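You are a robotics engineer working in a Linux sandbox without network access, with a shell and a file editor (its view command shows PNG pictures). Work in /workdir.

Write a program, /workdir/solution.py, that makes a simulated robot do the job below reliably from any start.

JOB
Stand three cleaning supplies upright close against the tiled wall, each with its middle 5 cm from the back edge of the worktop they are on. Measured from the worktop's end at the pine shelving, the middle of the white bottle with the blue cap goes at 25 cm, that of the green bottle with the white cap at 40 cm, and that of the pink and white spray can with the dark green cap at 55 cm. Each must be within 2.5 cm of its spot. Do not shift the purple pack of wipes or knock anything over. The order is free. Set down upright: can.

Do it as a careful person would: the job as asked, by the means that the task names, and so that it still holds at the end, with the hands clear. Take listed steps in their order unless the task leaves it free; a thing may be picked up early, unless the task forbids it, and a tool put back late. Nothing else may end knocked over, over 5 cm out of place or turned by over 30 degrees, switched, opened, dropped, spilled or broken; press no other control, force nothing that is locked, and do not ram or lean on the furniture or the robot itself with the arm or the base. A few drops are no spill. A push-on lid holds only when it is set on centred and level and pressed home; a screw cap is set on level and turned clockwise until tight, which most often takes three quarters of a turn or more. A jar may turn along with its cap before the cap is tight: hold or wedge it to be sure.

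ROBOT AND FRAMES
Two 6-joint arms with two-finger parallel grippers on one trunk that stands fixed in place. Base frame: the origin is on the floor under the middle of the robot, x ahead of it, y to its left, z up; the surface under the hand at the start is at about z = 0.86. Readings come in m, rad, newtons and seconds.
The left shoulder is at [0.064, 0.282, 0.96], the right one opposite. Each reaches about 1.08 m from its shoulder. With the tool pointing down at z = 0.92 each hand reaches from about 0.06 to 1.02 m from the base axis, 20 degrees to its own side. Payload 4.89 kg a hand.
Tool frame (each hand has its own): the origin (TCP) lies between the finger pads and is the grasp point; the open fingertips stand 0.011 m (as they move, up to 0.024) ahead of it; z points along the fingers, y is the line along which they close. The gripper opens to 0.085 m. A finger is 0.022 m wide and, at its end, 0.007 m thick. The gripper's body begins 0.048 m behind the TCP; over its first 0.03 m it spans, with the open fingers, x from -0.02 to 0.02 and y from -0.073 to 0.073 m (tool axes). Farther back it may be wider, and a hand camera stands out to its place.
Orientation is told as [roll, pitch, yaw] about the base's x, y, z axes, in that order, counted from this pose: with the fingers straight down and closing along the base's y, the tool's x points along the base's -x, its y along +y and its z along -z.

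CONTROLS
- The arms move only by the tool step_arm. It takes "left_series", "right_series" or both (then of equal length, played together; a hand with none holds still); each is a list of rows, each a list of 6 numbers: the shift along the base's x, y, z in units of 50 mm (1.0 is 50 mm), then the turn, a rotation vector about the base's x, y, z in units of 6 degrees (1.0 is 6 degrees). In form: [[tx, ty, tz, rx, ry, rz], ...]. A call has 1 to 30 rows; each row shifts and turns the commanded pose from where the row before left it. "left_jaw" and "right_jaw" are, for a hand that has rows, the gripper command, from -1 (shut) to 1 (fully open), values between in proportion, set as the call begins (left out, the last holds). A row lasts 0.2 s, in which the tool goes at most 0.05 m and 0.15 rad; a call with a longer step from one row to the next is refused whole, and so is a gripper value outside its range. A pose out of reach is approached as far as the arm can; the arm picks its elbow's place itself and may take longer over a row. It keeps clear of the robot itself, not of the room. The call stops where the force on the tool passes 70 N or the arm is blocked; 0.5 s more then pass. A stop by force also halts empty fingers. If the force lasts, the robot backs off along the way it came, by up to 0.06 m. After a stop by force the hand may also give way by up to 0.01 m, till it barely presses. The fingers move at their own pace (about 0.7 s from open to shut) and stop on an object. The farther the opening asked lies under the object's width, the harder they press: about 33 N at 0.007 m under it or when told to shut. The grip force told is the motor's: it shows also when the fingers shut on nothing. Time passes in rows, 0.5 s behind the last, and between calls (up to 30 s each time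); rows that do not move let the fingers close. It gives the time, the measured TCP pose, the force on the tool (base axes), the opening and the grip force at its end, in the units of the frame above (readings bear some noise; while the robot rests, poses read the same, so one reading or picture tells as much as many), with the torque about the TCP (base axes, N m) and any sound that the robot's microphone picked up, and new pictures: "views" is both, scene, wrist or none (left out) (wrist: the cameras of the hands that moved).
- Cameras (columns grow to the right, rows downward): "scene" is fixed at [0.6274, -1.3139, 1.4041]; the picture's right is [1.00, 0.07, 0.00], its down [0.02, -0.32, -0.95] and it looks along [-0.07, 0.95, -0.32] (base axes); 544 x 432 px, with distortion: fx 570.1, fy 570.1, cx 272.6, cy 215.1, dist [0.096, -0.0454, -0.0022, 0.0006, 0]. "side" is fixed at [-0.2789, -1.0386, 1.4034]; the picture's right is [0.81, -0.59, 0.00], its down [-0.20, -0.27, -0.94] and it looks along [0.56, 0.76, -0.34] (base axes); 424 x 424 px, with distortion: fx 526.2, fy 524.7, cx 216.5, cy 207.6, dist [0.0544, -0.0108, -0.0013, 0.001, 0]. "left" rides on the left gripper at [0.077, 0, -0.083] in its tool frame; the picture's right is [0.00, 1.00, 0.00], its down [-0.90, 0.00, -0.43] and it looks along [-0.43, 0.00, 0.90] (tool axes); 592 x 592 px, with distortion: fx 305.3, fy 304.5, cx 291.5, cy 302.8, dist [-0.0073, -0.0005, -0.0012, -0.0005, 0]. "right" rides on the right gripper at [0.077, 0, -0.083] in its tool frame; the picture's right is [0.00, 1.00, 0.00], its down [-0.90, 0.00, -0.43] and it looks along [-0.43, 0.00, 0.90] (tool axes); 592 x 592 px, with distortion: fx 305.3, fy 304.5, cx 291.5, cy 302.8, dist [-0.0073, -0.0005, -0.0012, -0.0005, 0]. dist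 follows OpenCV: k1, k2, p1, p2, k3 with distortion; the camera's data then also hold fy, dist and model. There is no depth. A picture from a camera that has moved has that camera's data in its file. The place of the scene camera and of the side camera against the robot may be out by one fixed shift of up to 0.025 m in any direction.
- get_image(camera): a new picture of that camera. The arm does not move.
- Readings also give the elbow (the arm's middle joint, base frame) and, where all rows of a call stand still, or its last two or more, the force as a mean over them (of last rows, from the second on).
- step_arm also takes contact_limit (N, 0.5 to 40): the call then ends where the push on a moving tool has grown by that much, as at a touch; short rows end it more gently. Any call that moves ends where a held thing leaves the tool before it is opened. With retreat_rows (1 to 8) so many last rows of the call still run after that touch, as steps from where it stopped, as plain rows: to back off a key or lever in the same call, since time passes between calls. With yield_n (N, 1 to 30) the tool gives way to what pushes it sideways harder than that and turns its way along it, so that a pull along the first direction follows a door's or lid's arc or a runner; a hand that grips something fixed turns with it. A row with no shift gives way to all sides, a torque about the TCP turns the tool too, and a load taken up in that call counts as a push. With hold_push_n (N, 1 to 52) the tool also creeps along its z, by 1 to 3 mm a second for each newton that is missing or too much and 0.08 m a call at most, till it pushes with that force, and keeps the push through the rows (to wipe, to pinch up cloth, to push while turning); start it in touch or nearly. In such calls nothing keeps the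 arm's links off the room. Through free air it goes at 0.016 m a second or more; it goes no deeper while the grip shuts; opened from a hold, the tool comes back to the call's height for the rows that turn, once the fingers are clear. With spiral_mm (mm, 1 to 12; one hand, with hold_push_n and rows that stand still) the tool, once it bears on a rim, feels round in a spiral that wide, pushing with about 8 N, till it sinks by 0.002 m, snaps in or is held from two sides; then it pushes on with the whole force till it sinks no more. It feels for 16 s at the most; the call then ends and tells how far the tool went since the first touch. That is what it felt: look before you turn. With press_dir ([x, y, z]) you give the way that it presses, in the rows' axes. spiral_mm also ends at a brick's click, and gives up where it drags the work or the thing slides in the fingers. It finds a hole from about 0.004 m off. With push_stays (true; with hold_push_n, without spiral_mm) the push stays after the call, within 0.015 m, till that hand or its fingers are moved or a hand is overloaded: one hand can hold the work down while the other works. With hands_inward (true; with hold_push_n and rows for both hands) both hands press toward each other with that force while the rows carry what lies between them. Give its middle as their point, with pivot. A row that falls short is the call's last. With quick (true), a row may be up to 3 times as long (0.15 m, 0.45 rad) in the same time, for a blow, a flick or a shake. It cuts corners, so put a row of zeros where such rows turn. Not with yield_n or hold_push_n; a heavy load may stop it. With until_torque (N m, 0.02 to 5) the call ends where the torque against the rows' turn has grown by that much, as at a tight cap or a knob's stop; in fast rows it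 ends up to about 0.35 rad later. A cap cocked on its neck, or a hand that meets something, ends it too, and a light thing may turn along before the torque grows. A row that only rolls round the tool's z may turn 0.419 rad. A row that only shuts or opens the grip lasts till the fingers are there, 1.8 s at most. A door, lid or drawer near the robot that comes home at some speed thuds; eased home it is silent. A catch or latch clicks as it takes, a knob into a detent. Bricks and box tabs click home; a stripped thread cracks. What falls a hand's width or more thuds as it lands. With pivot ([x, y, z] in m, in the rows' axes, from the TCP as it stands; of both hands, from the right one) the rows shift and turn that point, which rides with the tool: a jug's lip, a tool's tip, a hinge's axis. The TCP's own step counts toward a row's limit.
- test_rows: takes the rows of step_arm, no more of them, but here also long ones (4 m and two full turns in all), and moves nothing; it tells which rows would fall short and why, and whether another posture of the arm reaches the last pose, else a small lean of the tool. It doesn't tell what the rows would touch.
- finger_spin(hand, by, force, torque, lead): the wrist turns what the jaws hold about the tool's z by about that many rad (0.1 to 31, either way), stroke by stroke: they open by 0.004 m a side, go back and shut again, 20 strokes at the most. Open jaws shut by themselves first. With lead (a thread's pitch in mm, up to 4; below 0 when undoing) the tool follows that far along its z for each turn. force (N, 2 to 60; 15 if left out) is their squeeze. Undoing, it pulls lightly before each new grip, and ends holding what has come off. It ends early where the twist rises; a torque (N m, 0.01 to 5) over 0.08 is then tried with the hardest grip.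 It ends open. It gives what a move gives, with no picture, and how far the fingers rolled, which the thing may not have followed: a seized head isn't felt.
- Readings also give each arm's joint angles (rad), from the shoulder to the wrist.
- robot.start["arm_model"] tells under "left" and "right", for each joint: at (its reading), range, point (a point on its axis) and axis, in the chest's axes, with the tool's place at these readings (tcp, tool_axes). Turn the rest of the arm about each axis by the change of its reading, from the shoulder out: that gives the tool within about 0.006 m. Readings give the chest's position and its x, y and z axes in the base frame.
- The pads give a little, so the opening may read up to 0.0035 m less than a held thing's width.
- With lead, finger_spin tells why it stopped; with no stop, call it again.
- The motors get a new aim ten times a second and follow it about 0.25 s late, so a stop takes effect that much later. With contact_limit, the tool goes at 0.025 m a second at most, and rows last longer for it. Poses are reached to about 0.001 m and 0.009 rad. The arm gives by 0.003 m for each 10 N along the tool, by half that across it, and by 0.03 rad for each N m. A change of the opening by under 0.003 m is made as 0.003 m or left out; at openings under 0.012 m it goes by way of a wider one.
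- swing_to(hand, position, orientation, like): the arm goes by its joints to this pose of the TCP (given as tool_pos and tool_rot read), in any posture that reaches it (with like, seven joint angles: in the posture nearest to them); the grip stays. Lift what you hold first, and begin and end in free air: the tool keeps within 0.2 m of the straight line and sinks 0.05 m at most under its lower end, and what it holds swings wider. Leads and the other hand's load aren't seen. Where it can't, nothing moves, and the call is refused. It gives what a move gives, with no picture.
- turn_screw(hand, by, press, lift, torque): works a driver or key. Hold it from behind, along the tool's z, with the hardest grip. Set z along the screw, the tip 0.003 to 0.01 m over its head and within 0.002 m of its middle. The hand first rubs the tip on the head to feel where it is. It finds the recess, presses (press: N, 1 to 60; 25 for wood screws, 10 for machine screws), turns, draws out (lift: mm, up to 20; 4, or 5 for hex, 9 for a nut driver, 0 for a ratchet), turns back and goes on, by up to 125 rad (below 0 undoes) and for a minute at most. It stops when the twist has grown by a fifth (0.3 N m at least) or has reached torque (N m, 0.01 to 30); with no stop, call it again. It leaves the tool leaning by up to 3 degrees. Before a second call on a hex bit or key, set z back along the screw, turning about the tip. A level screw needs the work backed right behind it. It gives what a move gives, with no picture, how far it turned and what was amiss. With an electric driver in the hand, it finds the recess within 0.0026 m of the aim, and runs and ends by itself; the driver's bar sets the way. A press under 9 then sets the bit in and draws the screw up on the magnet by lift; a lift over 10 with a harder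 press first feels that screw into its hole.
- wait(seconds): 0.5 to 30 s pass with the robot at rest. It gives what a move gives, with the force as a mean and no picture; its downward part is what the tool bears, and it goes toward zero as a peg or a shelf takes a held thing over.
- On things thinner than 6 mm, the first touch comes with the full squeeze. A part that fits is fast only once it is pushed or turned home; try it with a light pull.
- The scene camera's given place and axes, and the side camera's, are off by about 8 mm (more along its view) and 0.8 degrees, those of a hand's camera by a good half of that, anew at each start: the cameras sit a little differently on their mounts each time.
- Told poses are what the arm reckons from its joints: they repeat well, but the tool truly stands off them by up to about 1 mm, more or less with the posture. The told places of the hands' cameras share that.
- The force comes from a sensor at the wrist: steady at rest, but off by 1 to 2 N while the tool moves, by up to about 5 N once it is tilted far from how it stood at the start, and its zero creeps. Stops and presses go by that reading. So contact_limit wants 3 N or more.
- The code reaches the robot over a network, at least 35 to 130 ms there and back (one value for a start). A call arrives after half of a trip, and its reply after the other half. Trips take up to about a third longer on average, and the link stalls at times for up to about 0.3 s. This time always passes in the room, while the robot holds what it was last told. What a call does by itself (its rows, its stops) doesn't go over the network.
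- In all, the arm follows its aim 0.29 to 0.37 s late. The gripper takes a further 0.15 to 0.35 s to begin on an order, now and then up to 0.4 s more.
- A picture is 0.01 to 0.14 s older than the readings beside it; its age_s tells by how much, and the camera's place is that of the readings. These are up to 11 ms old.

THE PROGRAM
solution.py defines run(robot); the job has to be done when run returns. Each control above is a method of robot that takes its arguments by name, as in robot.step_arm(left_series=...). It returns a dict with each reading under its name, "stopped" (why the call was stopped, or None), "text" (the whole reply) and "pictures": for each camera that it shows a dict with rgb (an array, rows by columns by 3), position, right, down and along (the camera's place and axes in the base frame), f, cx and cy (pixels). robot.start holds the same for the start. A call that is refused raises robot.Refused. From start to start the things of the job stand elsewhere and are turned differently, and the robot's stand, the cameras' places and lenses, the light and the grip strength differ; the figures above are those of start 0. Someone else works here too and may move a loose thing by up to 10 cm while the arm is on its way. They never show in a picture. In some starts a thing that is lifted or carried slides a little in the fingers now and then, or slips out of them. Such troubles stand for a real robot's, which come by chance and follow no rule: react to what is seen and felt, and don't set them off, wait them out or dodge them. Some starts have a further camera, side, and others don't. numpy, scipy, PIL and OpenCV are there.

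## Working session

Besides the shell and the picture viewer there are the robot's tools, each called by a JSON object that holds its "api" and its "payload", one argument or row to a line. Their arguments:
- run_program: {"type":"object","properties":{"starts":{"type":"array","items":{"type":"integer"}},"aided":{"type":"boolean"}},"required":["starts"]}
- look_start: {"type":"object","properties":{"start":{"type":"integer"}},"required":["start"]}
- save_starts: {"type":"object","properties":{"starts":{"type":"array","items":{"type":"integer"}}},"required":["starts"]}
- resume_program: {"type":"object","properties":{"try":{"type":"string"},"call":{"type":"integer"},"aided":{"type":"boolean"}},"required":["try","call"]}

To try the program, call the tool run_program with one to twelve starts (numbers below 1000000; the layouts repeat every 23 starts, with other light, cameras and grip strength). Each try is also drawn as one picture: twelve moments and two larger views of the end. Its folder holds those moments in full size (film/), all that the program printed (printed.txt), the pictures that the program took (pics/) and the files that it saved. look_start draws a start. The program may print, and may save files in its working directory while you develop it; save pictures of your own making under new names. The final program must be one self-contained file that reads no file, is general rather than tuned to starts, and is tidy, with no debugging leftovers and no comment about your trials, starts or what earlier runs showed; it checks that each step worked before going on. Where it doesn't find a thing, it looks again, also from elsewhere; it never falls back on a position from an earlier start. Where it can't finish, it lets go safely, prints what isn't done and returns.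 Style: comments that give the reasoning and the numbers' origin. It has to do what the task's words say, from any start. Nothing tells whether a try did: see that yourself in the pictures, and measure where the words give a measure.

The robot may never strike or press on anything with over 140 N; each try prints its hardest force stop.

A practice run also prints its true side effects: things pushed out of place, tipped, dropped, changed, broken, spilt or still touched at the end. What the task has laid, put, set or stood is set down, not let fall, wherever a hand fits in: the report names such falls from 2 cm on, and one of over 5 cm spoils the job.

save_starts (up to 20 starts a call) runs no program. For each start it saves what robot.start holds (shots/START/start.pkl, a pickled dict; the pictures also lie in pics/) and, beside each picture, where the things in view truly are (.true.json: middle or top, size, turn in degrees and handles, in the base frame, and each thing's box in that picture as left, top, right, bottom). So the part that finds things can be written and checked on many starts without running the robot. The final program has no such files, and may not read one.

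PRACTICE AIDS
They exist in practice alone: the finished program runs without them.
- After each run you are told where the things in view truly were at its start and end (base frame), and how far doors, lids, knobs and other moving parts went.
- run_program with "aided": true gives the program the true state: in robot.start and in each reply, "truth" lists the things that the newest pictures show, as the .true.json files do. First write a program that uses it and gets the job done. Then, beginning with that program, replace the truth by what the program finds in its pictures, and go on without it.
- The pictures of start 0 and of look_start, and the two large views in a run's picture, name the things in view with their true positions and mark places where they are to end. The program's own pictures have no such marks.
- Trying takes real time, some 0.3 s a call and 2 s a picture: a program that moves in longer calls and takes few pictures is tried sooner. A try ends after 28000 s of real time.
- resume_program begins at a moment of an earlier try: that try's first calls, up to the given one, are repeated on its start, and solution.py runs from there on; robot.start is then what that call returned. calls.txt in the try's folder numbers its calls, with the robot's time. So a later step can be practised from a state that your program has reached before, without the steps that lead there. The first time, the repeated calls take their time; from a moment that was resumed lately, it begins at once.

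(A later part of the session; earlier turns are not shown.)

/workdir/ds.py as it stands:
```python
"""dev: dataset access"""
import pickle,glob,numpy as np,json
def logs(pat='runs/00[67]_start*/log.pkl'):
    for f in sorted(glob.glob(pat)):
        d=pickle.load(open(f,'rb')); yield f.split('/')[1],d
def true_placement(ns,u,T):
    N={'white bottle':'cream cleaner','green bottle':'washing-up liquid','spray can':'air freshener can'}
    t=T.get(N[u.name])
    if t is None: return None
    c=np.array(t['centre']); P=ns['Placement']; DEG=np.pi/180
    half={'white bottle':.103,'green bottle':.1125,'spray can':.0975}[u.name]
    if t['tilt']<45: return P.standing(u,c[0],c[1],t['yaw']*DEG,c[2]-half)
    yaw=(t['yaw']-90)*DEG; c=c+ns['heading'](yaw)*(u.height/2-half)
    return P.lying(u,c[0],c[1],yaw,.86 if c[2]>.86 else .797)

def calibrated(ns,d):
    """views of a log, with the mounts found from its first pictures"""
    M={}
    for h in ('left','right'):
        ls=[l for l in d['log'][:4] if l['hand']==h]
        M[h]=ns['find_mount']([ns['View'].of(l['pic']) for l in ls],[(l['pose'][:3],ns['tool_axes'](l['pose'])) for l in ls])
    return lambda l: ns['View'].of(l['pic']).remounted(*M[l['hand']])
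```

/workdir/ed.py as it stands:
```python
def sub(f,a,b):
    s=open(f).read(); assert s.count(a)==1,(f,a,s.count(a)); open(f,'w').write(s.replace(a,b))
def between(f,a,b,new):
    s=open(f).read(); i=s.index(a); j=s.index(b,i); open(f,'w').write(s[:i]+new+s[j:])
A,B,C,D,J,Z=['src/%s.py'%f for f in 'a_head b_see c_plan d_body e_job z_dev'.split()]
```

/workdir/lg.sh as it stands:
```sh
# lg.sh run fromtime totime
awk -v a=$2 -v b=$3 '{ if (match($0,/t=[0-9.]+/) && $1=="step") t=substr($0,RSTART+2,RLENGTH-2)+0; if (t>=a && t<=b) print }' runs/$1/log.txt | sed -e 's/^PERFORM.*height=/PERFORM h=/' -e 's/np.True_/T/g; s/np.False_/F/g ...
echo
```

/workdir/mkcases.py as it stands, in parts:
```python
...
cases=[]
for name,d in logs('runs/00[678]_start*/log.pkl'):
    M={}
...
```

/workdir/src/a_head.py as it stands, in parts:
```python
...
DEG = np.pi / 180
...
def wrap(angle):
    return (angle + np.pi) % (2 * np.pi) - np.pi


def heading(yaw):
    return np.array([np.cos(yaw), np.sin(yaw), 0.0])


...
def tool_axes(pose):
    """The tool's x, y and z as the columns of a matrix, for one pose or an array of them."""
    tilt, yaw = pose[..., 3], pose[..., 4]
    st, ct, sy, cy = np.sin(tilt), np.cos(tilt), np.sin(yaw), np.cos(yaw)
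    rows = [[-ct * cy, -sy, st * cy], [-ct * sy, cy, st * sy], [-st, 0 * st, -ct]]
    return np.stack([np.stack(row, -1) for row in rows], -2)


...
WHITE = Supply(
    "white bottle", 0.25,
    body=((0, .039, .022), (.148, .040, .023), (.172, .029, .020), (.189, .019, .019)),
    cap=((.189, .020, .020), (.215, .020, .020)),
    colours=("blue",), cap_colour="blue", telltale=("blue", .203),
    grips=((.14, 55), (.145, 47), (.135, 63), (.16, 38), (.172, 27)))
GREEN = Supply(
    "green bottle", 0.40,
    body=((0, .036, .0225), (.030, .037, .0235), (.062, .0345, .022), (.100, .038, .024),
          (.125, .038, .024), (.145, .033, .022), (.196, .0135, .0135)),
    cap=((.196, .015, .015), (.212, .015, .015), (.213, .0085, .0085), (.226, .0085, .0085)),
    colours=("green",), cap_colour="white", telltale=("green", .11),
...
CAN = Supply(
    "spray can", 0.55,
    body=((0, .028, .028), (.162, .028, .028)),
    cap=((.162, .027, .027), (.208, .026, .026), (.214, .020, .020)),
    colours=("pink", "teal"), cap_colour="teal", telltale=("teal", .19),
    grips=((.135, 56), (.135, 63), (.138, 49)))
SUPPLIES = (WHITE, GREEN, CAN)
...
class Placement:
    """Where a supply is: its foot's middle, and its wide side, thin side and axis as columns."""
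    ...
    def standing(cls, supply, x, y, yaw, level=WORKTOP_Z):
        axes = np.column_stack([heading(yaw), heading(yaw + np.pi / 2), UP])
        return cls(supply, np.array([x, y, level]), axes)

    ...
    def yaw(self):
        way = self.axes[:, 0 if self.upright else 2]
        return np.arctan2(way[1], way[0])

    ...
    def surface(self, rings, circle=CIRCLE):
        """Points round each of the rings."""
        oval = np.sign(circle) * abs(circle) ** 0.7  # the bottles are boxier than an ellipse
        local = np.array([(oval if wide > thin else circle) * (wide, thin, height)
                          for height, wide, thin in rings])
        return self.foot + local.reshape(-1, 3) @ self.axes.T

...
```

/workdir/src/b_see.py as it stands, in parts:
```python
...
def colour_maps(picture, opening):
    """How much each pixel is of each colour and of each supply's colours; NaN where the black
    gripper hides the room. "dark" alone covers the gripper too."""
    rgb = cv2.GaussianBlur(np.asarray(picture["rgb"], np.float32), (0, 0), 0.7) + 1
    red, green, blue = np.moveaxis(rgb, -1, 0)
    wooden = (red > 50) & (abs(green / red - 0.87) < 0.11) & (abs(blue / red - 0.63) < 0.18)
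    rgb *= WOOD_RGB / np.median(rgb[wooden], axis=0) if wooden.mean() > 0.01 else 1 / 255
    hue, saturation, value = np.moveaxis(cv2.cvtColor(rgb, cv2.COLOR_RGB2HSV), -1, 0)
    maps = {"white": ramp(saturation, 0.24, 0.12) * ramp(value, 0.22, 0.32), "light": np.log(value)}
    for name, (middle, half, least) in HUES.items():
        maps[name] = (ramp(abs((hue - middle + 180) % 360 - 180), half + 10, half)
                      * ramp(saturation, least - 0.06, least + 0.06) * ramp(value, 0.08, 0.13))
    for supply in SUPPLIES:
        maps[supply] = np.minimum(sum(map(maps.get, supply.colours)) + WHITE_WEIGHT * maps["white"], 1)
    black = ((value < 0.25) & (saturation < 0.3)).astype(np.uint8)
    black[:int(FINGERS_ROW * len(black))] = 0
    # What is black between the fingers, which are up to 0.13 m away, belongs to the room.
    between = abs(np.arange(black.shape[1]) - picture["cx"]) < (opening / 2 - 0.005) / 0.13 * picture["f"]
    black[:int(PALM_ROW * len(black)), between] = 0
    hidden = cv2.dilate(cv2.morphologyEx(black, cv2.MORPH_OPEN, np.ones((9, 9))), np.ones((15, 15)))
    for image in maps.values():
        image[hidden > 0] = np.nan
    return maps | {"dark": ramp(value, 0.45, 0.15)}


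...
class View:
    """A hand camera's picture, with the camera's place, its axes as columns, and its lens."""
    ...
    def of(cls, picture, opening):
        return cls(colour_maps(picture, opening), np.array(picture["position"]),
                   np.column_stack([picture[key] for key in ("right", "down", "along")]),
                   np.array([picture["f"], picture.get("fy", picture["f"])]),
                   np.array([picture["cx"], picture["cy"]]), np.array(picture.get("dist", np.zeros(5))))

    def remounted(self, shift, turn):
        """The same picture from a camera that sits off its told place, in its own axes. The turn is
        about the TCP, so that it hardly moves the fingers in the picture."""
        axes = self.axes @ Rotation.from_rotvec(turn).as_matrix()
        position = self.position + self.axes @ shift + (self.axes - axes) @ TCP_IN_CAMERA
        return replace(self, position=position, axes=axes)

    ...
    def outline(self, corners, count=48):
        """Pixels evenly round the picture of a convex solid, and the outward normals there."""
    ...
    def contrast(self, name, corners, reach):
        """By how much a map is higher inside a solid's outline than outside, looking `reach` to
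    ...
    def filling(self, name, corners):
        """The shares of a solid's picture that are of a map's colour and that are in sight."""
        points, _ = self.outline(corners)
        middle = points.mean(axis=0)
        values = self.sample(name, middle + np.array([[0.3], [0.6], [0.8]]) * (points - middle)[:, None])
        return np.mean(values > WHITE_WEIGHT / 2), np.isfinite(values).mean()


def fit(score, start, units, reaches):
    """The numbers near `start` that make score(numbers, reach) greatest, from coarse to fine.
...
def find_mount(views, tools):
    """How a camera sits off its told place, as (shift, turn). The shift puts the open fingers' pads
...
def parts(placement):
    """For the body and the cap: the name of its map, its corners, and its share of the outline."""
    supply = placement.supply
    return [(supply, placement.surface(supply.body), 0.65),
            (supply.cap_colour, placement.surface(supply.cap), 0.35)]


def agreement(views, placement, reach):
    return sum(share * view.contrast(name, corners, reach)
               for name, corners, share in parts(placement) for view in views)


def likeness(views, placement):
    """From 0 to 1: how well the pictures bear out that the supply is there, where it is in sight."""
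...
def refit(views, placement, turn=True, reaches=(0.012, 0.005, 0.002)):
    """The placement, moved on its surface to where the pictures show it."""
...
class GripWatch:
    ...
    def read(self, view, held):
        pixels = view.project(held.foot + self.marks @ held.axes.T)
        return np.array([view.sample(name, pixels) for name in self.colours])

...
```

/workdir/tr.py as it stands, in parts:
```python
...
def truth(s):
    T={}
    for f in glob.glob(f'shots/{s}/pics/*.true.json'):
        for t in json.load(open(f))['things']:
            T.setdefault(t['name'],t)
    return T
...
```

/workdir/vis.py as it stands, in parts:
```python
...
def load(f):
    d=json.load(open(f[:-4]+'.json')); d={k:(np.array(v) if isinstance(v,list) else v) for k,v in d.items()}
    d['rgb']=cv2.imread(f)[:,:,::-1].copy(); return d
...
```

```bash
cd /workdir && sh lg.sh 012_start86 160 215; echo; sh lg.sh 012_start78 85 125; echo;  sh lg.sh 012_start82 20 260
```

```text
l t=161.6 [0.572, 0.115, 1.26, 0.386, 0.003] w 0.0853 F [1.1, 1.3, 0.4]
r t=164.7 [0.571, -0.275, 1.261, 0.384, 0.006] w 0.0853 F [0.2, 0.6, 0.2] pic33 pic34
l t=167.7 [0.36, 0.199, 1.37, -0.002, 0.002] w 0.0853 F [1.4, -0.8, -0.7]
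r t=170.2 [0.36, -0.251, 1.37, -0.002, -0.005] w 0.0853 F [0.1, 0.3, 0.4] pic35 pic36
l t=174.3 [0.27, 0.33, 1.42, -0.002, -0.0] w 0.0853 F [0.4, 0.3, -0.3]
r t=176.5 [0.27, -0.33, 1.42, -0.0, 0.005] w 0.0853 F [0.4, 0.6, -0.2]
SURVEY 4 [('white', [0.233, 0.177, 0.96], 0, T, 0.65), ('green', [0.943, -0.056, 0.96], 12, T, 0.35), ('spray', [0.941, -0.206, 0.96], 0, T, 0.52)]
PERFORM h=0.14, back=0.01, tilt=0.9599310885968813, across_wide=False) right
r t=182.8 [0.257, -0.076, 1.278, 0.478, 1.578] w 0.0853 F [-0.5, 0.7, -1.4]
r t=186.9 [0.243, 0.177, 1.134, 0.96, 3.143] w 0.0853 F [0.7, -1.4, 0.0] pic37 |  refit [0.2267, 0.1797, 0.96] 0 0.57
r t=190.7 [0.236, 0.18, 1.068, 0.96, 3.15] w 0.0853 F [0.2, 0.0, -0.1] {'cl': 8}  pic38 |  refit [0.2274, 0.1796, 0.96] 0 0.52
r t=194.6 [0.238, 0.179, 1.0, 0.96, 3.15] w 0.0853 F [0.3, -0.4, 0.6] {'cl': 8}  pic39 |  refit [0.2268, 0.1795, 0.96] 0 0.36
r t=196.6 [0.238, 0.179, 1.0, 0.96, 3.15] w 0.0853 F [0.6, -0.4, 0.5] {'right_jaw': 1.0} 
r t=199.6 [0.238, 0.18, 1.135, 0.963, 3.159] w 0.0853 F [0.3, -0.2, -0.6]
r t=203.8 [0.254, -0.076, 1.277, 0.476, 1.576] w 0.0853 F [-1.4, 1.2, -1.5]
r t=207.9 [0.27, -0.33, 1.42, 0.002, 0.004] w 0.0853 F [-0.5, 0.8, -0.3]
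l t=211.5 [0.572, 0.116, 1.261, 0.388, -0.002] w 0.0853 F [0.6, 2.0, 0.3]
r t=214.6 [0.571, -0.275, 1.26, 0.384, -0.001] w 0.0853 F [0.0, -0.1, 0.5] pic40 pic41



l t=86.5 [0.623, 0.117, 1.26, 0.381, 0.004] w 0.0852 F [0.0, 0.5, -0.1]
r t=89.9 [0.622, -0.273, 1.26, 0.386, 0.001] w 0.0852 F [-0.8, 0.1, -0.4] pic18 pic19
l t=93.2 [0.36, 0.2, 1.37, 0.004, -0.002] w 0.0852 F [0.2, 0.0, 0.2]
r t=96.2 [0.36, -0.251, 1.37, -0.0, 0.0] w 0.0852 F [0.7, 0.0, 0.2] pic20 pic21
l t=100.5 [0.27, 0.33, 1.42, 0.004, -0.002] w 0.0852 F [-0.1, 0.2, 0.0]
r t=102.6 [0.27, -0.329, 1.42, -0.0, 0.0] w 0.0852 F [0.2, 0.6, -0.4]
SURVEY 4 [('white', [0.318, 0.049, 0.96], 0, T, 0.59), ('green', [0.403, -0.094, 0.884], 89, F, 0.65), ('spray', [0.445, -0.352, 0.96], 0, T, 0.66)]
PERFORM h=0.112, back=np.float64(0.005000000000000001), tilt=1.0122909661567112, across_wide=True) right
r t=107.9 [0.403, -0.082, 1.03, -0.559, 1.562] w 0.0852 F [0.6, -2.2, 0.4] pic22 |  refit [0.4015, -0.0928, 0.884] 90 0.63
r t=112.7 [0.402, -0.08, 0.94, -0.557, 1.578] w 0.0852 F [1.2, -1.5, 0.7] {'cl': 8}  pic23 |  refit [0.4015, -0.0928, 0.884] 90 0.28
r t=114.9 [0.401, -0.08, 0.94, -0.557, 1.578] w 0.0852 F [1.0, -1.4, 0.6] {'right_jaw': 1.0} 
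r t=118.7 [0.402, -0.081, 1.135, -0.557, 1.577] w 0.0852 F [0.8, -1.9, -0.7]
r t=123.2 [0.271, -0.33, 1.419, -0.0, 0.005] w 0.0852 F [-0.1, -0.1, -0.5]



l t=21.3 [0.36, 0.2, 1.37, -0.005, 0.002] w 0.0851 F [0.2, 0.0, -0.4]
r t=24.4 [0.359, -0.25, 1.369, -0.002, 0.005] w 0.0851 F [0.4, -0.3, -0.8] pic6 pic7
l t=28.8 [0.27, 0.33, 1.42, 0.002, 0.002] w 0.0851 F [-0.5, -0.2, -0.2]
r t=30.9 [0.27, -0.329, 1.421, -0.002, -0.003] w 0.0851 F [0.2, -0.2, -0.2]
SURVEY 4 [('white', [0.529, 0.535, 0.96], -1, T, 0.56), ('green', [0.271, 0.446, 0.96], -20, T, 0.68), ('spray', [0.262, 0.095, 0.96], 0, T, 0.49)]
PERFORM h=0.135, back=0.01, tilt=0.9773843811168246, across_wide=False) left
l t=38.5 [0.253, 0.092, 1.134, 0.974, 0.349] w 0.0851 F [-2.0, -0.1, -0.2] pic8 |  refit [0.2649, 0.0967, 0.96] 0 0.83
l t=42.3 [0.256, 0.094, 1.066, 0.976, 0.35] w 0.0851 F [-2.5, 0.1, -0.2] {'cl': 8}  pic9 |  refit [0.2648, 0.0968, 0.96] 0 0.69
l t=46.2 [0.256, 0.094, 0.995, 0.983, 0.347] w 0.0851 F [-2.2, -0.3, -0.5] {'cl': 8}  pic10 |  refit [0.2652, 0.0969, 0.96] 0 0.59
l t=47.8 [0.256, 0.094, 0.995, 0.975, 0.347] w 0.0851 F [-2.3, 0.0, -0.3] {'cl': 8} 
l t=50.1 [0.256, 0.094, 0.995, 0.976, 0.349] w 0.0569 F [-2.6, 0.3, 0.0] {'left_jaw': -1.0}  pic11
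l t=51.8 [0.256, 0.094, 1.02, 0.974, 0.348] w 0.0569 F [-1.8, -0.4, -3.9] pic12 |  watch False 0.135 0.01 56
l t=54.2 [0.256, 0.094, 1.139, 0.981, 0.348] w 0.0569 F [-2.7, -0.6, -4.0] pic13 |  watch False 0.135 0.01 56
l t=56.8 [0.43, 0.08, 1.135, 0.974, 0.254] w 0.0 F [-2.8, 0.1, -0.9] {} stopped in row 8 (left hand) LEFT
l t=58.6 [0.43, 0.079, 1.135, 0.972, 0.255] w 0.0 F [-2.8, 0.3, -0.5] {'left_jaw': -1.0} 
l t=60.7 [0.43, 0.08, 1.176, 0.972, 0.255] w 0.0 F [-2.6, -0.4, -0.9]
l t=64.0 [0.27, 0.33, 1.419, 0.003, -0.005] w 0.0 F [-0.7, -0.2, -0.1]
l t=66.7 [0.27, 0.33, 1.419, 0.001, -0.005] w 0.0851 F [-0.3, -0.1, -0.4] {'left_jaw': 1.0} 
l t=69.8 [0.574, 0.365, 1.26, 0.386, 0.001] w 0.0851 F [-1.4, 0.0, -0.3]
r t=73.5 [0.574, -0.026, 1.26, 0.384, -0.001] w 0.0851 F [-0.4, -0.3, -0.4] pic14 pic15
l t=76.5 [0.36, 0.2, 1.37, -0.002, -0.002] w 0.0851 F [0.0, 0.2, -0.3]
r t=79.6 [0.359, -0.25, 1.37, 0.002, 0.003] w 0.0851 F [0.1, -0.4, -1.0] pic16 pic17
l t=83.9 [0.27, 0.33, 1.42, -0.002, -0.002] w 0.0851 F [-0.4, 0.0, -0.3]
r t=86.0 [0.27, -0.33, 1.42, -0.001, -0.005] w 0.0851 F [0.4, -0.3, -0.6]
SURVEY 4 [('white', [0.529, 0.535, 0.96], -1, T, 0.56), ('green', [0.272, 0.446, 0.96], 159, T, 0.71), ('spray', [0.368, 0.09, 0.96], 0, T, 0.64)]
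PERFORM h=0.135, back=0.01, tilt=0.9773843811168246, across_wide=False) left
l t=93.5 [0.358, 0.086, 1.135, 0.979, 0.348] w 0.0851 F [-2.9, -0.5, -0.2] pic18 |  refit [0.3678, 0.0913, 0.96] 0 0.82
l t=97.3 [0.358, 0.088, 1.065, 0.979, 0.347] w 0.0851 F [-2.4, -0.2, -0.6] {'cl': 8}  pic19 |  refit [0.3674, 0.0911, 0.96] 0 0.67
l t=101.1 [0.358, 0.088, 0.995, 0.981, 0.346] w 0.0851 F [-2.3, -0.2, -0.8] {'cl': 8}  pic20 |  refit [0.3677, 0.0912, 0.96] 0 0.56
l t=102.7 [0.358, 0.087, 0.994, 0.972, 0.354] w 0.0851 F [-2.7, -0.5, -0.5] {'cl': 8} 
l t=105.2 [0.358, 0.087, 0.995, 0.972, 0.357] w 0.0563 F [-2.7, -0.2, 0.2] {'left_jaw': -1.0}  pic21
l t=106.9 [0.359, 0.088, 1.019, 0.97, 0.355] w 0.0563 F [-2.2, -0.5, -4.0] pic22 |  watch False 0.135 0.01 56
l t=109.9 [0.358, 0.088, 1.138, 0.974, 0.355] w 0.0569 F [-2.6, -0.1, -4.3] pic23 |  watch True 0.222 -0.004 49
l t=111.8 [0.358, 0.088, 1.163, 0.974, 0.355] w 0.0569 F [-2.6, 0.1, -3.6] pic24 |  watch False 0.222 -0.004 49
l t=113.7 [0.358, 0.087, 1.224, 0.974, 0.355] w 0.0569 F [-2.0, -0.3, -3.9] pic25 |  watch False 0.222 -0.004 49
l t=116.5 [0.527, 0.073, 1.222, 0.937, 0.24] w 0.0569 F [-2.9, 0.1, -3.7] pic26 |  watch False 0.222 -0.004 49
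l t=119.3 [0.696, 0.06, 1.219, 0.885, 0.117] w 0.0569 F [-2.5, 0.1, -4.1] pic27 |  watch False 0.222 -0.004 49
l t=122.0 [0.863, 0.044, 1.217, 0.852, -0.001] w 0.0569 F [-2.2, -0.3, -4.0] pic28 |  watch False 0.222 -0.004 49
l t=128.7 [0.944, 0.045, 1.107, 0.852, -0.001] w 0.0569 F [-2.9, -0.1, -4.0] {'cl': 5}  pic29 |  watch True 0.222 0.0 54
l t=130.6 [0.939, 0.045, 1.107, 0.936, 0.001] w 0.0569 F [-3.1, -0.2, -3.7] {'cl': 5}  pic30 |  watch False 0.222 0.0 54
l t=134.8 [0.94, 0.045, 1.086, 0.936, -0.0] w 0.0569 F [-2.9, 0.1, -2.9] {'cl': 4} stopped in row 17 (left hand) CONTACT pic31 |  watch False 0.222 0.0 54
l t=137.4 [0.94, 0.045, 1.086, 0.936, -0.0] w 0.0851 F [-2.8, 0.0, -0.9] {'left_jaw': 1.0} 
l t=139.9 [0.94, 0.045, 1.135, 0.941, 0.0] w 0.0851 F [-3.5, -0.3, -1.4]
l t=145.2 [0.27, 0.329, 1.419, -0.002, 0.001] w 0.0851 F [-0.4, 0.3, 0.1]
l t=148.3 [0.573, 0.365, 1.261, 0.381, 0.003] w 0.0851 F [-1.2, 0.0, -0.7]
r t=152.0 [0.574, -0.026, 1.26, 0.38, -0.002] w 0.0851 F [0.0, -0.5, -0.6] pic32 pic33
l t=155.0 [0.36, 0.2, 1.37, 0.002, 0.0] w 0.0851 F [-0.4, 0.3, -0.2]
r t=158.1 [0.36, -0.25, 1.37, 0.006, 0.007] w 0.0851 F [0.1, -0.7, -1.0] pic34 pic35
l t=162.2 [0.27, 0.329, 1.42, 0.002, 0.0] w 0.0851 F [0.0, 0.1, -0.1]
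r t=164.3 [0.27, -0.33, 1.42, 0.0, -0.002] w 0.0851 F [-0.3, -0.4, -1.2]
SURVEY 4 [('white', [0.529, 0.535, 0.96], -2, T, 0.56), ('green', [0.272, 0.445, 0.96], -20, T, 0.71), ('spray', [0.943, 0.048, 0.96], 0, T, 0.52)]
PERFORM h=0.125, back=0.01, tilt=0.8203047484373349, across_wide=False) left
l t=171.7 [0.347, 0.28, 1.233, 0.386, 0.854] w 0.0851 F [-0.5, 0.0, -0.2]
l t=175.9 [0.28, 0.44, 1.135, 0.82, 2.567] w 0.0851 F [-0.1, 0.3, 1.5] pic36 |  refit [0.2739, 0.4459, 0.96] -20 0.39
l t=179.9 [0.282, 0.44, 1.06, 0.82, 2.578] w 0.0851 F [-0.2, 0.7, 1.5] {'cl': 8}  pic37 |  refit [0.2743, 0.4455, 0.96] -20 0.25
l t=183.9 [0.283, 0.44, 0.986, 0.822, 2.569] w 0.0851 F [0.2, 0.5, 1.3] {'cl': 8}  pic38 |  refit [0.2795, 0.4425, 0.96] -20 0.22
l t=185.6 [0.288, 0.437, 0.984, 0.822, 2.569] w 0.0851 F [-0.2, 0.6, 1.0] {'cl': 8} 
l t=188.1 [0.288, 0.437, 0.985, 0.82, 2.574] w 0.0589 F [0.1, 0.7, 1.2] {'left_jaw': -1.0} 
l t=190.3 [0.288, 0.437, 0.985, 0.82, 2.574] w 0.0851 F [-0.1, 0.8, 1.5] {'left_jaw': 1.0} 
l t=193.6 [0.288, 0.437, 1.135, 0.818, 2.574] w 0.0851 F [-0.3, 0.6, 1.1]
l t=197.9 [0.349, 0.278, 1.232, 0.389, 0.859] w 0.0851 F [-0.2, 0.5, 0.2]
l t=202.2 [0.27, 0.33, 1.42, -0.0, 0.0] w 0.0851 F [0.0, 0.3, -0.1]
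l t=205.3 [0.573, 0.364, 1.26, 0.38, -0.001] w 0.0851 F [-1.4, 0.3, -0.2]
r t=209.0 [0.574, -0.025, 1.26, 0.381, -0.005] w 0.0851 F [0.0, -1.1, -0.5] pic39 pic40
l t=212.1 [0.36, 0.2, 1.37, 0.002, 0.005] w 0.0851 F [0.1, 0.2, -0.2]
r t=215.2 [0.36, -0.25, 1.37, 0.004, 0.0] w 0.0851 F [0.1, 0.0, -0.4] pic41 pic42
l t=219.2 [0.27, 0.329, 1.42, 0.002, 0.004] w 0.0851 F [-0.4, 0.4, -0.1]
r t=221.3 [0.27, -0.33, 1.42, -0.003, -0.0] w 0.0851 F [0.9, 0.0, -0.8]
SURVEY 4 [('white', [0.529, 0.535, 0.96], -2, T, 0.56), ('green', [0.27, 0.445, 0.96], 159, T, 0.71), ('spray', [0.943, 0.048, 0.96], 0, T, 0.53)]
PERFORM h=0.125, back=0.01, tilt=0.8203047484373349, across_wide=False) left
l t=228.2 [0.346, 0.28, 1.232, 0.386, 0.852] w 0.0851 F [-0.3, 0.3, 0.2]
l t=232.5 [0.279, 0.44, 1.136, 0.826, 2.585] w 0.0851 F [0.1, 0.5, 1.3] pic43 |  refit [0.2724, 0.4458, 0.96] 159 0.39
l t=236.5 [0.281, 0.44, 1.061, 0.818, 2.578] w 0.0851 F [-0.5, 0.2, 1.7] {'cl': 8}  pic44 |  refit [0.2774, 0.4424, 0.96] 159 0.25
l t=240.5 [0.286, 0.437, 0.985, 0.818, 2.578] w 0.0851 F [-0.2, 0.0, 1.5] {'cl': 8}  pic45 |  refit [0.2724, 0.4457, 0.96] 159 0.24
l t=242.1 [0.281, 0.44, 0.986, 0.817, 2.577] w 0.0851 F [0.0, 0.6, 0.9] {'cl': 8} 
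l t=244.6 [0.281, 0.44, 0.986, 0.823, 2.576] w 0.058 F [1.2, 0.4, 4.6] {'left_jaw': -1.0} 
l t=247.1 [0.281, 0.44, 0.985, 0.823, 2.576] w 0.0851 F [-0.2, 0.1, 1.4] {'left_jaw': 1.0} 
l t=250.4 [0.281, 0.44, 1.136, 0.824, 2.583] w 0.0851 F [0.0, 0.5, 0.7]
l t=254.8 [0.346, 0.281, 1.231, 0.389, 0.853] w 0.0851 F [-0.5, 0.6, -0.3]
l t=259.0 [0.269, 0.33, 1.42, -0.0, 0.003] w 0.0851 F [-0.2, 0.2, -0.6]
```

```bash
cd /workdir && cat > ov.py <<'E'
"""python3 ov.py run:idx:supply:x:y:yaw[:L] ... -> pics/a.png with the outline of that placement"""
import sys,pickle
exec(''.join(open('src/%s.py'%f).read() for f in 'a_head b_see'.split()))
ims=[];D={}
for a in sys.argv[1:]:
    r,i,u,x,y,yaw,*L=a.split(':'); d=D.setdefault(r,None) or pickle.load(open('runs/%s/pics.pkl'%r,'rb')); D[r]=d
    l=d['pics'][int(i)]; v=View.of(l['pic'],l['opening']).remounted(*d['mounts'][l['hand']]); u=dict(w=WHITE,g=GREEN,c=CAN)[u]
    p=(Placement.lying if L else Placement.standing)(u,float(x),float(y),float(yaw)*DEG)
    im=np.asarray(l['pic']['rgb'])[:,:,::-1].copy(); im[np.isnan(v.maps['white']),2]=110
    for n,c,_ in parts(p):
        for q in v.outline(c,64)[0]: cv2.circle(im,tuple(int(x) for x in q),2,(0,255,255),-1)
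    print(a,'like %.2f'%likeness([v],p),[(round(float(v.contrast(n,c,.007)),2),np.round(v.filling(n,c),2).tolist()) for n,c,_ in parts(p)])
    ims.append(cv2.resize(im,(450,450),interpolation=cv2.INTER_AREA))
while len(ims)%4: ims.append(0*ims[0])
cv2.imwrite('pics/a.png',np.vstack([np.hstack(ims[i:i+4]) for i in range(0,len(ims),4)]))
E
python3 ov.py 012_start86:{37,38,39}:w:.232:.177:0 012_start78:23:g:.4015:-.080:90:L 012_start82:{36,37,38,34}:g:.272:.446:0
```

```text
012_start86:37:w:.232:.177:0 like 0.42 [(0.1, [0.24, 0.24]), (0.48, [0.84, 1.0])]
012_start86:38:w:.232:.177:0 like 0.41 [(0.14, [0.65, 0.65]), (0.69, [0.92, 1.0])]
012_start86:39:w:.232:.177:0 like 0.06 [(0.11, [0.83, 0.97]), (-0.01, [0.0, 0.19])]
012_start78:23:g:.4015:-.080:90:L like 0.00 [(0.0, [0.21, 1.0]), (0.0, [0.0, 0.14])]
012_start82:36:g:.272:.446:0 like 0.45 [(0.37, [0.73, 0.75]), (0.41, [1.0, 1.0])]
012_start82:37:g:.272:.446:0 like 0.17 [(0.33, [0.94, 0.99]), (-0.06, [0.76, 1.0])]
012_start82:38:g:.272:.446:0 like 0.20 [(0.21, [0.84, 0.99]), (0.0, [0.0, 0.0])]
012_start82:34:g:.272:.446:0 like 0.67 [(0.53, [0.99, 1.0]), (0.95, [1.0, 1.0])]
```

View /workdir/pics/a.png

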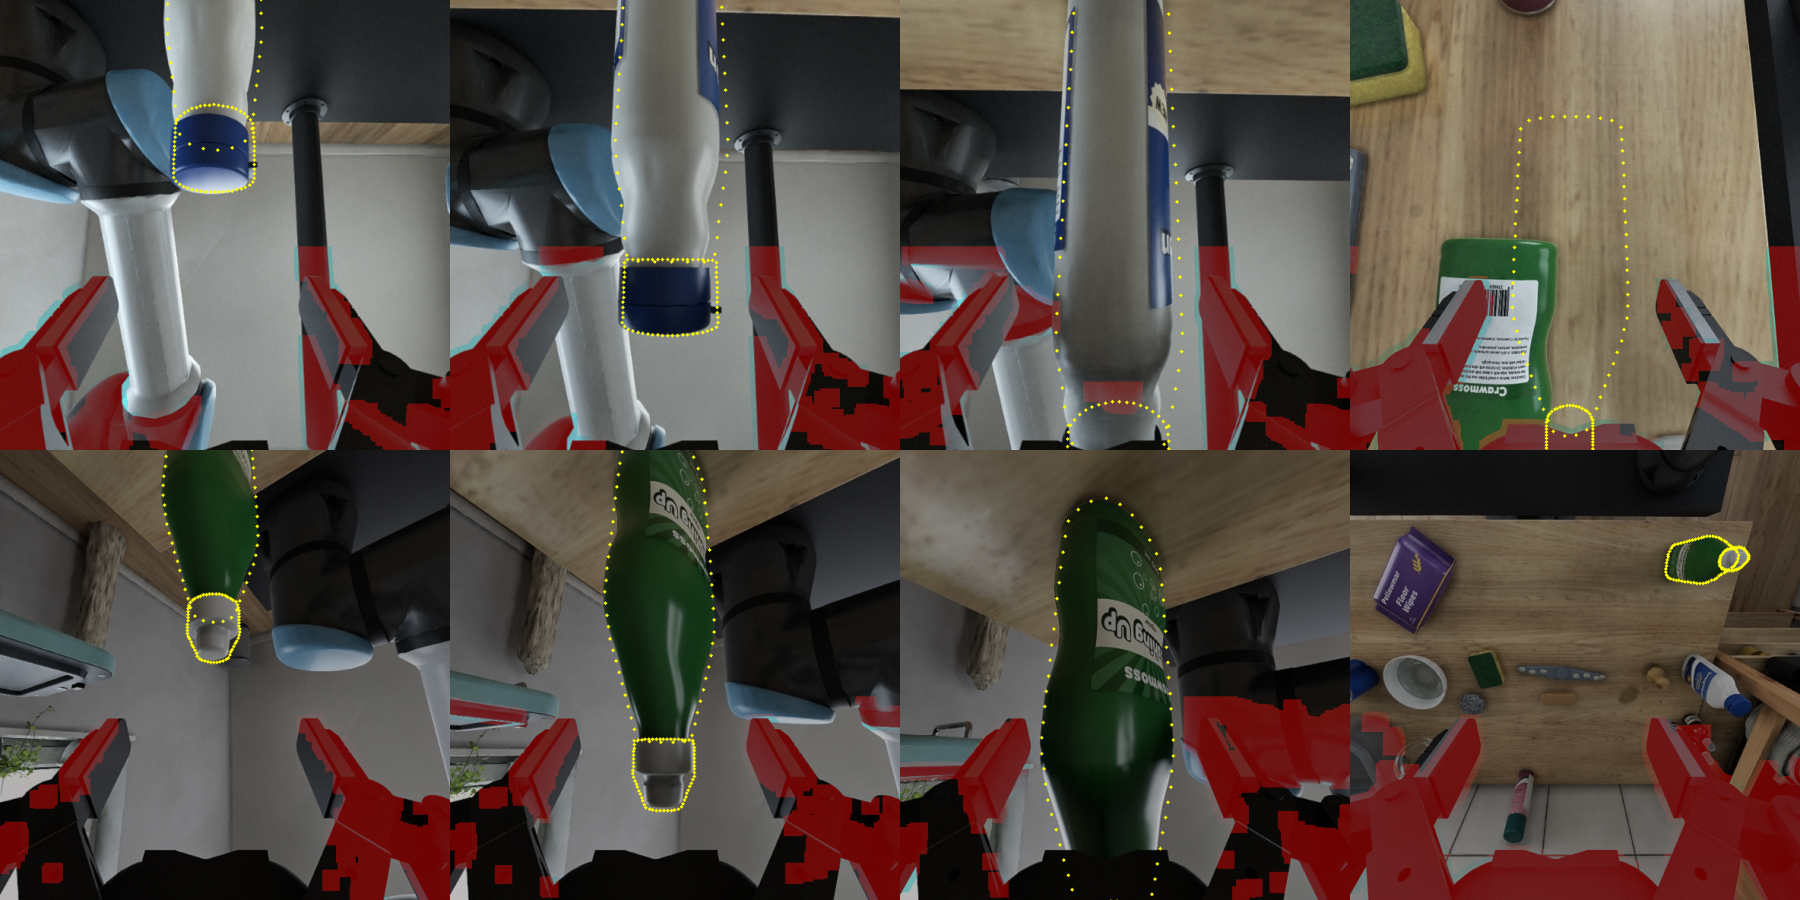

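```bash
cd /workdir && cat > mkfit.py <<'E'
"""dataset for shape work: (name, supply index, true x,y,yaw, survey shots, close shots)"""
import sys,pickle,glob,re
exec(''.join(open('src/%s.py'%f).read() for f in 'a_head b_see'.split()))
from ds import logs,true_placement; from tr import truth
cases=[]
for name,d in logs('runs/00[678]_start*/log.pkl'):
    M={}
    for h in ('left','right'):
        ls=[l for l in d['log'][:4] if l['hand']==h]
        M[h]=find_mount([View.of(l['pic'],.085) for l in ls],[(l['pose'][:3],tool_axes(l['pose'])) for l in ls])
    S=lambda l:(l['pic'],l.get('opening',.085),M[l['hand']],l['pose'])
    T=truth(int(name.split('start')[1])%23)
    for k,u in enumerate(SUPPLIES):
        tp=true_placement(globals(),u,T)
        if tp is None or not tp.upright: continue
        close=[S(l) for l in d['log'] if l['tag'] in('over','around') and l['supply']==u.name][:2]
        cases.append((name,k,(*tp.foot[:2],tp.yaw),[S(l) for l in d['log'][:4]],close))
for f in sorted(glob.glob('runs/01[1-9]_*/pics.pkl')):
    name=f.split('/')[1]; d=pickle.load(open(f,'rb')); T=truth(int(name.split('start')[1])%23)
    S=lambda i:(d['pics'][i]['pic'],d['pics'][i]['opening'],d['mounts'][d['pics'][i]['hand']],d['pics'][i]['pose'])
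    L=open(f.replace('pics.pkl','log.txt')).read().split('PERFORM')[1:]
    for k,u in enumerate(SUPPLIES):
        tp=true_placement(globals(),u,T)
        if tp is None or not tp.upright: continue
        seg=[s for s in L if u.name in s.split('\n')[0]]
        idx=[int(x) for x in re.findall(r'picture (\d+) \w+\n  refit',seg[0])] if seg else []
        cases.append((name,k,(*tp.foot[:2],tp.yaw),[S(i) for i in range(4,8)],[S(i) for i in idx]))
pickle.dump(cases,open('/tmp/fit.pkl','wb')); print(len(cases))
E
python3 - <<'E'
import os,sys; os.chdir('/workdir'); sys.path.insert(0,'.')
from ed import *
sub(B,"black = ((value < 0.25) & (saturation < 0.3)).astype(np.uint8)","black = ((value < 0.25) & (saturation < np.maximum(0.3, 0.04 / value))).astype(np.uint8)")
E
python3 mkfit.py; cat > tshape2.py <<'E'
import sys,pickle,time
src=''.join(open('src/%s.py'%f).read() for f in 'a_head b_see'.split()).replace("** 0.7 ","** EXPO ")
exec(src); EXPO=.7; np.set_printoptions(linewidth=200,suppress=True,precision=4)
k=int(sys.argv[1]); u=SUPPLIES[k]
def V(s):
    v=View.of(s[0],s[1]).remounted(*s[2]); m={'body':v.maps[u],'cap':v.maps[u.cap_colour]}; v.maps.clear(); v.maps.update(m); return v
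data=[(c[2],[V(s) for s in c[3]],[V(s) for s in c[4]]) for c in pickle.load(open('/tmp/fit.pkl','rb')) if c[1]==k]
body=np.array(u.body); cap=np.array(u.cap)
def score(body,cap,part,which):
    t=0
    for tp,far,close in data:
        p=Placement.standing(u,*tp); c=p.surface([tuple(r) for r in (body if part=='body' else cap)])
        t+=sum(v.contrast(part,c,.002) for v in (far,close)[which])
    return t/sum(len(d[1+which]) for d in data)
for e in (.5,.6,.7,.8,.9,1.):
    EXPO=e
    for dw in (-.003,-.0015,0,.0015):
        print('expo',e,'dw',dw,*['%.3f/%.3f'%tuple(score(body+np.outer(np.ones(len(body)),(0,dw,dt if k<2 else dw)),cap,'body',w) for w in (0,1)) for dt in (-.002,-.001,0,.001)])
    if k==2: break
for dr in (-.003,-.002,-.001,0,.001):
    print('cap dr',dr,*['%.3f/%.3f'%tuple(score(body,cap+(dh,dr,dr),'cap',w) for w in (0,1)) for dh in (-.004,-.002,0,.002)])
E
python3 tshape2.py 0 > /tmp/a.txt & python3 tshape2.py 1 > /tmp/b.txt; wait; cat /tmp/a.txt /tmp/b.txt; python3 tshape2.py 2
```

```text
59
expo 0.5 dw -0.003 0.110/0.149 0.125/0.225 0.131/0.220 0.126/0.135
expo 0.5 dw -0.0015 0.132/0.178 0.142/0.237 0.144/0.209 0.136/0.122
expo 0.5 dw 0 0.140/0.176 0.145/0.219 0.143/0.174 0.133/0.087
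expo 0.5 dw 0.0015 0.123/0.162 0.123/0.194 0.119/0.133 0.107/0.056
expo 0.6 dw -0.003 0.091/0.109 0.112/0.182 0.127/0.227 0.130/0.182
expo 0.6 dw -0.0015 0.122/0.134 0.138/0.211 0.147/0.241 0.145/0.177
expo 0.6 dw 0 0.141/0.143 0.152/0.211 0.155/0.226 0.149/0.149
expo 0.6 dw 0.0015 0.133/0.137 0.139/0.196 0.138/0.191 0.128/0.110
expo 0.7 dw -0.003 0.070/0.083 0.091/0.139 0.111/0.198 0.122/0.205
expo 0.7 dw -0.0015 0.100/0.104 0.121/0.165 0.139/0.222 0.146/0.216
expo 0.7 dw 0 0.130/0.116 0.147/0.179 0.159/0.231 0.160/0.205
expo 0.7 dw 0.0015 0.133/0.109 0.146/0.174 0.152/0.214 0.148/0.171
expo 0.8 dw -0.003 0.054/0.066 0.071/0.107 0.090/0.160 0.106/0.190
expo 0.8 dw -0.0015 0.079/0.083 0.098/0.127 0.119/0.185 0.133/0.210
expo 0.8 dw 0 0.111/0.100 0.130/0.144 0.149/0.200 0.159/0.220
expo 0.8 dw 0.0015 0.125/0.096 0.142/0.140 0.156/0.194 0.160/0.206
expo 0.9 dw -0.003 0.041/0.056 0.056/0.090 0.073/0.126 0.088/0.161
expo 0.9 dw -0.0015 0.063/0.067 0.079/0.104 0.097/0.147 0.113/0.182
expo 0.9 dw 0 0.092/0.082 0.109/0.122 0.128/0.167 0.144/0.201
expo 0.9 dw 0.0015 0.111/0.084 0.127/0.121 0.145/0.168 0.158/0.200
expo 1.0 dw -0.003 0.032/0.049 0.044/0.080 0.059/0.108 0.073/0.137
expo 1.0 dw -0.0015 0.050/0.057 0.063/0.088 0.079/0.121 0.094/0.151
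expo 1.0 dw 0 0.077/0.072 0.091/0.104 0.108/0.140 0.124/0.172
expo 1.0 dw 0.0015 0.097/0.073 0.111/0.106 0.128/0.145 0.144/0.177
cap dr -0.003 0.129/0.061 0.147/0.110 0.152/0.224 0.140/0.185
cap dr -0.002 0.179/0.099 0.221/0.171 0.237/0.320 0.212/0.263
cap dr -0.001 0.216/0.173 0.265/0.255 0.287/0.375 0.263/0.351
cap dr 0 0.212/0.183 0.237/0.261 0.248/0.309 0.234/0.320
cap dr 0.001 0.156/0.124 0.151/0.182 0.144/0.167 0.150/0.182
expo 0.5 dw -0.003 0.192/0.240 0.182/0.255 0.165/0.165 0.144/0.077
expo 0.5 dw -0.0015 0.176/0.242 0.166/0.236 0.147/0.138 0.127/0.061
expo 0.5 dw 0 0.141/0.224 0.130/0.196 0.113/0.110 0.094/0.044
expo 0.5 dw 0.0015 0.101/0.203 0.092/0.169 0.078/0.089 0.063/0.032
expo 0.6 dw -0.003 0.196/0.204 0.193/0.259 0.179/0.219 0.160/0.123
expo 0.6 dw -0.0015 0.193/0.221 0.187/0.266 0.169/0.205 0.147/0.105
expo 0.6 dw 0 0.163/0.219 0.152/0.244 0.134/0.170 0.113/0.076
expo 0.6 dw 0.0015 0.120/0.208 0.109/0.217 0.094/0.138 0.075/0.057
expo 0.7 dw -0.003 0.190/0.160 0.193/0.230 0.186/0.237 0.171/0.163
expo 0.7 dw -0.0015 0.200/0.185 0.201/0.251 0.189/0.242 0.169/0.159
expo 0.7 dw 0 0.179/0.194 0.174/0.248 0.159/0.225 0.137/0.131
expo 0.7 dw 0.0015 0.139/0.193 0.131/0.235 0.115/0.194 0.095/0.100
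expo 0.8 dw -0.003 0.177/0.132 0.185/0.195 0.184/0.222 0.174/0.190
expo 0.8 dw -0.0015 0.197/0.150 0.203/0.215 0.197/0.237 0.183/0.194
expo 0.8 dw 0 0.189/0.163 0.189/0.224 0.181/0.241 0.162/0.183
expo 0.8 dw 0.0015 0.154/0.168 0.151/0.224 0.139/0.229 0.119/0.158
expo 0.9 dw -0.003 0.162/0.116 0.172/0.169 0.175/0.196 0.170/0.190
expo 0.9 dw -0.0015 0.187/0.129 0.196/0.183 0.195/0.211 0.187/0.200
expo 0.9 dw 0 0.189/0.138 0.194/0.194 0.191/0.223 0.179/0.205
expo 0.9 dw 0.0015 0.163/0.142 0.164/0.196 0.158/0.221 0.143/0.196
expo 1.0 dw -0.003 0.146/0.105 0.158/0.152 0.163/0.175 0.162/0.181
expo 1.0 dw -0.0015 0.174/0.113 0.184/0.162 0.187/0.188 0.183/0.192
expo 1.0 dw 0 0.182/0.121 0.191/0.169 0.192/0.197 0.184/0.200
expo 1.0 dw 0.0015 0.164/0.122 0.170/0.170 0.168/0.199 0.158/0.197
cap dr -0.003 0.037/0.073 0.028/0.059 0.039/0.072 0.061/0.074
cap dr -0.002 0.090/0.090 0.086/0.125 0.094/0.108 0.105/0.079
cap dr -0.001 0.172/0.131 0.181/0.213 0.176/0.169 0.157/0.089
cap dr 0 0.249/0.172 0.266/0.262 0.245/0.227 0.197/0.115
cap dr 0.001 0.260/0.156 0.272/0.204 0.245/0.222 0.198/0.129
expo 0.5 dw -0.003 0.134/0.063 0.134/0.063 0.134/0.063 0.134/0.063
expo 0.5 dw -0.0015 0.163/0.173 0.163/0.173 0.163/0.173 0.163/0.173
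expo 0.5 dw 0 0.143/0.249 0.143/0.249 0.143/0.249 0.143/0.249
expo 0.5 dw 0.0015 0.090/0.057 0.090/0.057 0.090/0.057 0.090/0.057
cap dr -0.003 0.121/0.076 0.128/0.081 0.123/0.070 0.119/0.075
cap dr -0.002 0.121/0.094 0.140/0.133 0.153/0.129 0.163/0.125
cap dr -0.001 0.114/0.139 0.141/0.183 0.172/0.232 0.196/0.230
cap dr 0 0.105/0.188 0.133/0.216 0.170/0.295 0.198/0.349
cap dr 0.001 0.096/0.173 0.118/0.185 0.146/0.248 0.165/0.352
```

```bash
cd /workdir && grep -h -B0 "jaw': -1.0" runs/012_*/log.txt | awk '{for(i=1;i<=NF;i++) if($i=="w") printf "%s ", $(i+1)}'; echo; cat > tyaw.py <<'E'
import sys,pickle,time
src=''.join(open('src/%s.py'%f).read() for f in 'a_head b_see'.split())
for a in sys.argv[2:]:
    x,y=a.split('=>'); assert x in src,x; src=src.replace(x,y)
exec(src); np.set_printoptions(linewidth=200,suppress=True,precision=1)
k=int(sys.argv[1]); u=SUPPLIES[k]; V=lambda s:View.of(s[0],s[1]).remounted(*s[2]); E={}; rng=np.random.default_rng(0)
for name,kk,tp,far,close in pickle.load(open('/tmp/fit.pkl','rb')):
    if kk!=k: continue
    fv,cv=[V(s) for s in far],[V(s) for s in close]
    err=lambda p,yaw=0:[(p.foot[:2]-tp[:2])@heading(yaw)[:2]*1e3,(p.foot[:2]-tp[:2])@heading(yaw+np.pi/2)[:2]*1e3,wrap(2*(p.yaw-tp[2]))/2/DEG]
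    p=max((refit(fv,Placement.standing(u,tp[0]+.004,tp[1]-.004,tp[2]+y*DEG)) for y in (-25,25)),key=lambda p:agreement(fv,p,.003))
    E.setdefault('survey',[]).append(err(p))
    for n in range(1,len(cv)+1):
        yaw=close[0][3][4]
        E.setdefault('close%d fixed'%n,[]).append(err(refit(cv[:n],p,turn=False),yaw))
        E.setdefault('close%d+far turn'%n,[]).append(err(refit(cv[:n]+fv,p,reaches=(.005,.002)),yaw))
for key in sorted(E): e=np.array(E[key]); print('%-16s'%key,len(e),'mean',e.mean(0),'std',e.std(0),'max',abs(e).max(0), np.sort(e[:,2]).round().astype(int) if 'fixed' not in key and k<2 else '')
E
G0='body=((0, .036, .0225), (.030, .037, .0235), (.062, .0345, .022), (.100, .038, .024),
          (.125, .038, .024), (.145, .033, .022), (.196, .0135, .0135)),'
G1='body=((0, .0345, .0215), (.030, .0355, .0225), (.062, .033, .021), (.100, .0365, .023),
          (.125, .0365, .023), (.145, .0315, .021), (.196, .013, .013)),'
python3 tyaw.py 1 > /tmp/a.txt & python3 tyaw.py 1 "$G0=>$G1" > /tmp/b.txt; wait; cat /tmp/a.txt; echo; cat /tmp/b.txt; echo
python3 tyaw.py 0 > /tmp/a.txt & python3 tyaw.py 0 "cap=((.189, .020, .020), (.215, .020, .020))=>cap=((.189, .019, .019), (.215, .019, .019))" > /tmp/b.txt; wait; cat /tmp/a.txt; echo; cat /tmp/b.txt
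```

```text
0.0791 0.0531 0.0568 0.0772 0.0776 0.0568 0.0452 0.0497 0.0567 0.0484 0.0505 0.0566 0.0783 0.0569 0.0 0.0563 0.0589 0.058 0.0547 0.0788 0.0 0.0785 0.0564 0.053 
close1 fixed     18 mean [-1.3  0.1 -1.7] std [ 1.8  0.7 10.7] max [ 5.5  2.3 25. ] 
close1+far turn  18 mean [-0.4  0.2 -1.6] std [0.6 0.4 4.2] max [ 1.7  0.7 12.6] [-13 -10  -4  -4  -4  -2  -1  -1  -1  -1   0   0   0   0   1   2   3   5]
close2 fixed     18 mean [ 0.2  0.3 -1.7] std [ 3.7  1.8 10.7] max [14.2  3.8 25. ] 
close2+far turn  18 mean [-0.3  0.2 -0.4] std [0.6 0.3 3. ] max [1.5 0.7 8.8] [-9 -5 -2 -2 -1 -1  0  0  0  0  0  0  1  1  1  3  3  5]
close3 fixed     7 mean [ 0.7 -0.8 -9.6] std [5.6 1.3 9. ] max [14.3  3.9 25. ] 
close3+far turn  7 mean [-0.4  0.2 -1.2] std [0.7 0.5 2.4] max [1.1 0.9 5. ] [-5 -3 -3 -1 -1  1  3]
survey           19 mean [ 0.1  0.4 -2.3] std [ 1.1  1.3 10.8] max [ 4.  4. 25.] [-25 -20 -14 -11  -9  -6  -5  -5  -3  -2  -2  -2  -1   0   6  12  12  13  16]

close1 fixed     18 mean [-1.7  0.1 -1.4] std [0.7 0.4 6.2] max [ 3.1  0.8 25. ] 
close1+far turn  18 mean [-0.7  0.3  0.9] std [0.7 0.4 2.1] max [2.2 1.  5.2] [-5 -2 -1 -1  0  1  1  1  1  1  1  2  2  3  3  3  3  4]
close2 fixed     18 mean [-1.4 -0.2 -1.4] std [1.7 1.1 6.2] max [ 4.8  4.1 25. ] 
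close2+far turn  18 mean [-0.9  0.2  1.1] std [0.7 0.3 2.2] max [2.6 0.9 5.6] [-6 -2 -1  0  0  1  1  1  1  2  2  2  2  2  3  3  3  4]
close3 fixed     7 mean [-1.2 -0.7 -4.4] std [1.6 1.5 8.8] max [ 2.9  4.3 25. ] 
close3+far turn  7 mean [-0.9  0.2  1.5] std [0.9 0.4 1.2] max [2.2 0.9 3. ] [0 1 1 1 2 3 3]
survey           19 mean [-0.1  0.2 -1.7] std [1.1 1.2 6.2] max [ 4.  4. 25.] [-25  -7  -5  -5  -2  -2  -1  -1  -1   0   0   1   1   1   1   3   3   3   5]

close1 fixed     19 mean [ 2.2 -0.1 -0.8] std [1.6 0.8 2.5] max [5.3 2.6 9. ] 
close1+far turn  19 mean [ 0.1 -0.  -0.4] std [0.8 0.5 2. ] max [1.4 1.5 6.2] [-6 -4 -2 -1 -1 -1  0  0  0  0  0  0  0  1  1  1  2  2  3]
close2 fixed     19 mean [ 2.  -0.1 -0.8] std [1.1 0.8 2.5] max [4.5 2.6 9. ] 
close2+far turn  19 mean [ 0.3 -0.1 -0.5] std [0.7 0.5 1.9] max [1.4 1.6 5.4] [-5 -4 -2 -1 -1 -1 -1 -1  0  0  0  0  0  0  0  0  1  2  3]
close3 fixed     8 mean [ 2.1 -0.3 -1.7] std [0.9 1.  3.4] max [3.6 2.7 9. ] 
close3+far turn  8 mean [ 0.5 -0.2 -0.7] std [0.5 0.6 2.7] max [1.2 1.7 5.3] [-5 -4 -1 -1  0  1  2  2]
survey           19 mean [ 0.1  0.5 -0.8] std [0.7 0.6 2.5] max [1.2 1.4 9. ] [-9 -4 -3 -2 -2 -1 -1 -1 -1  0  0  0  0  0  1  1  1  2  3]

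close1 fixed     19 mean [ 1.1 -0.1 -0.5] std [1.7 0.7 1.7] max [4.8 2.3 4.3] 
close1+far turn  19 mean [0.1 0.1 0.1] std [0.7 0.6 1.7] max [1.2 1.7 4.1] [-4 -2 -1 -1 -1 -1  0  0  0  0  0  1  1  1  1  1  2  3  3]
close2 fixed     19 mean [ 0.8 -0.1 -0.5] std [1.2 0.7 1.7] max [4.2 2.2 4.3] 
close2+far turn  19 mean [ 0.1 -0.1 -0.1] std [0.6 0.6 1.8] max [1.1 1.9 6.5] [-7 -2 -1 -1 -1  0  0  0  0  0  0  1  1  1  1  1  1  1  2]
close3 fixed     8 mean [ 1.  -0.3 -1. ] std [1.  0.9 2.2] max [2.1 2.4 4.3] 
close3+far turn  8 mean [ 0.  -0.2  0. ] std [0.7 0.7 2.7] max [0.9 1.8 6.4] [-6 -1  0  0  1  1  2  3]
survey           19 mean [ 0.2  0.4 -0.5] std [0.6 0.8 1.7] max [1.2 1.8 4.3] [-4 -3 -3 -2 -1 -1 -1  0  0  0  0  0  0  0  0  1  1  2  2]
```

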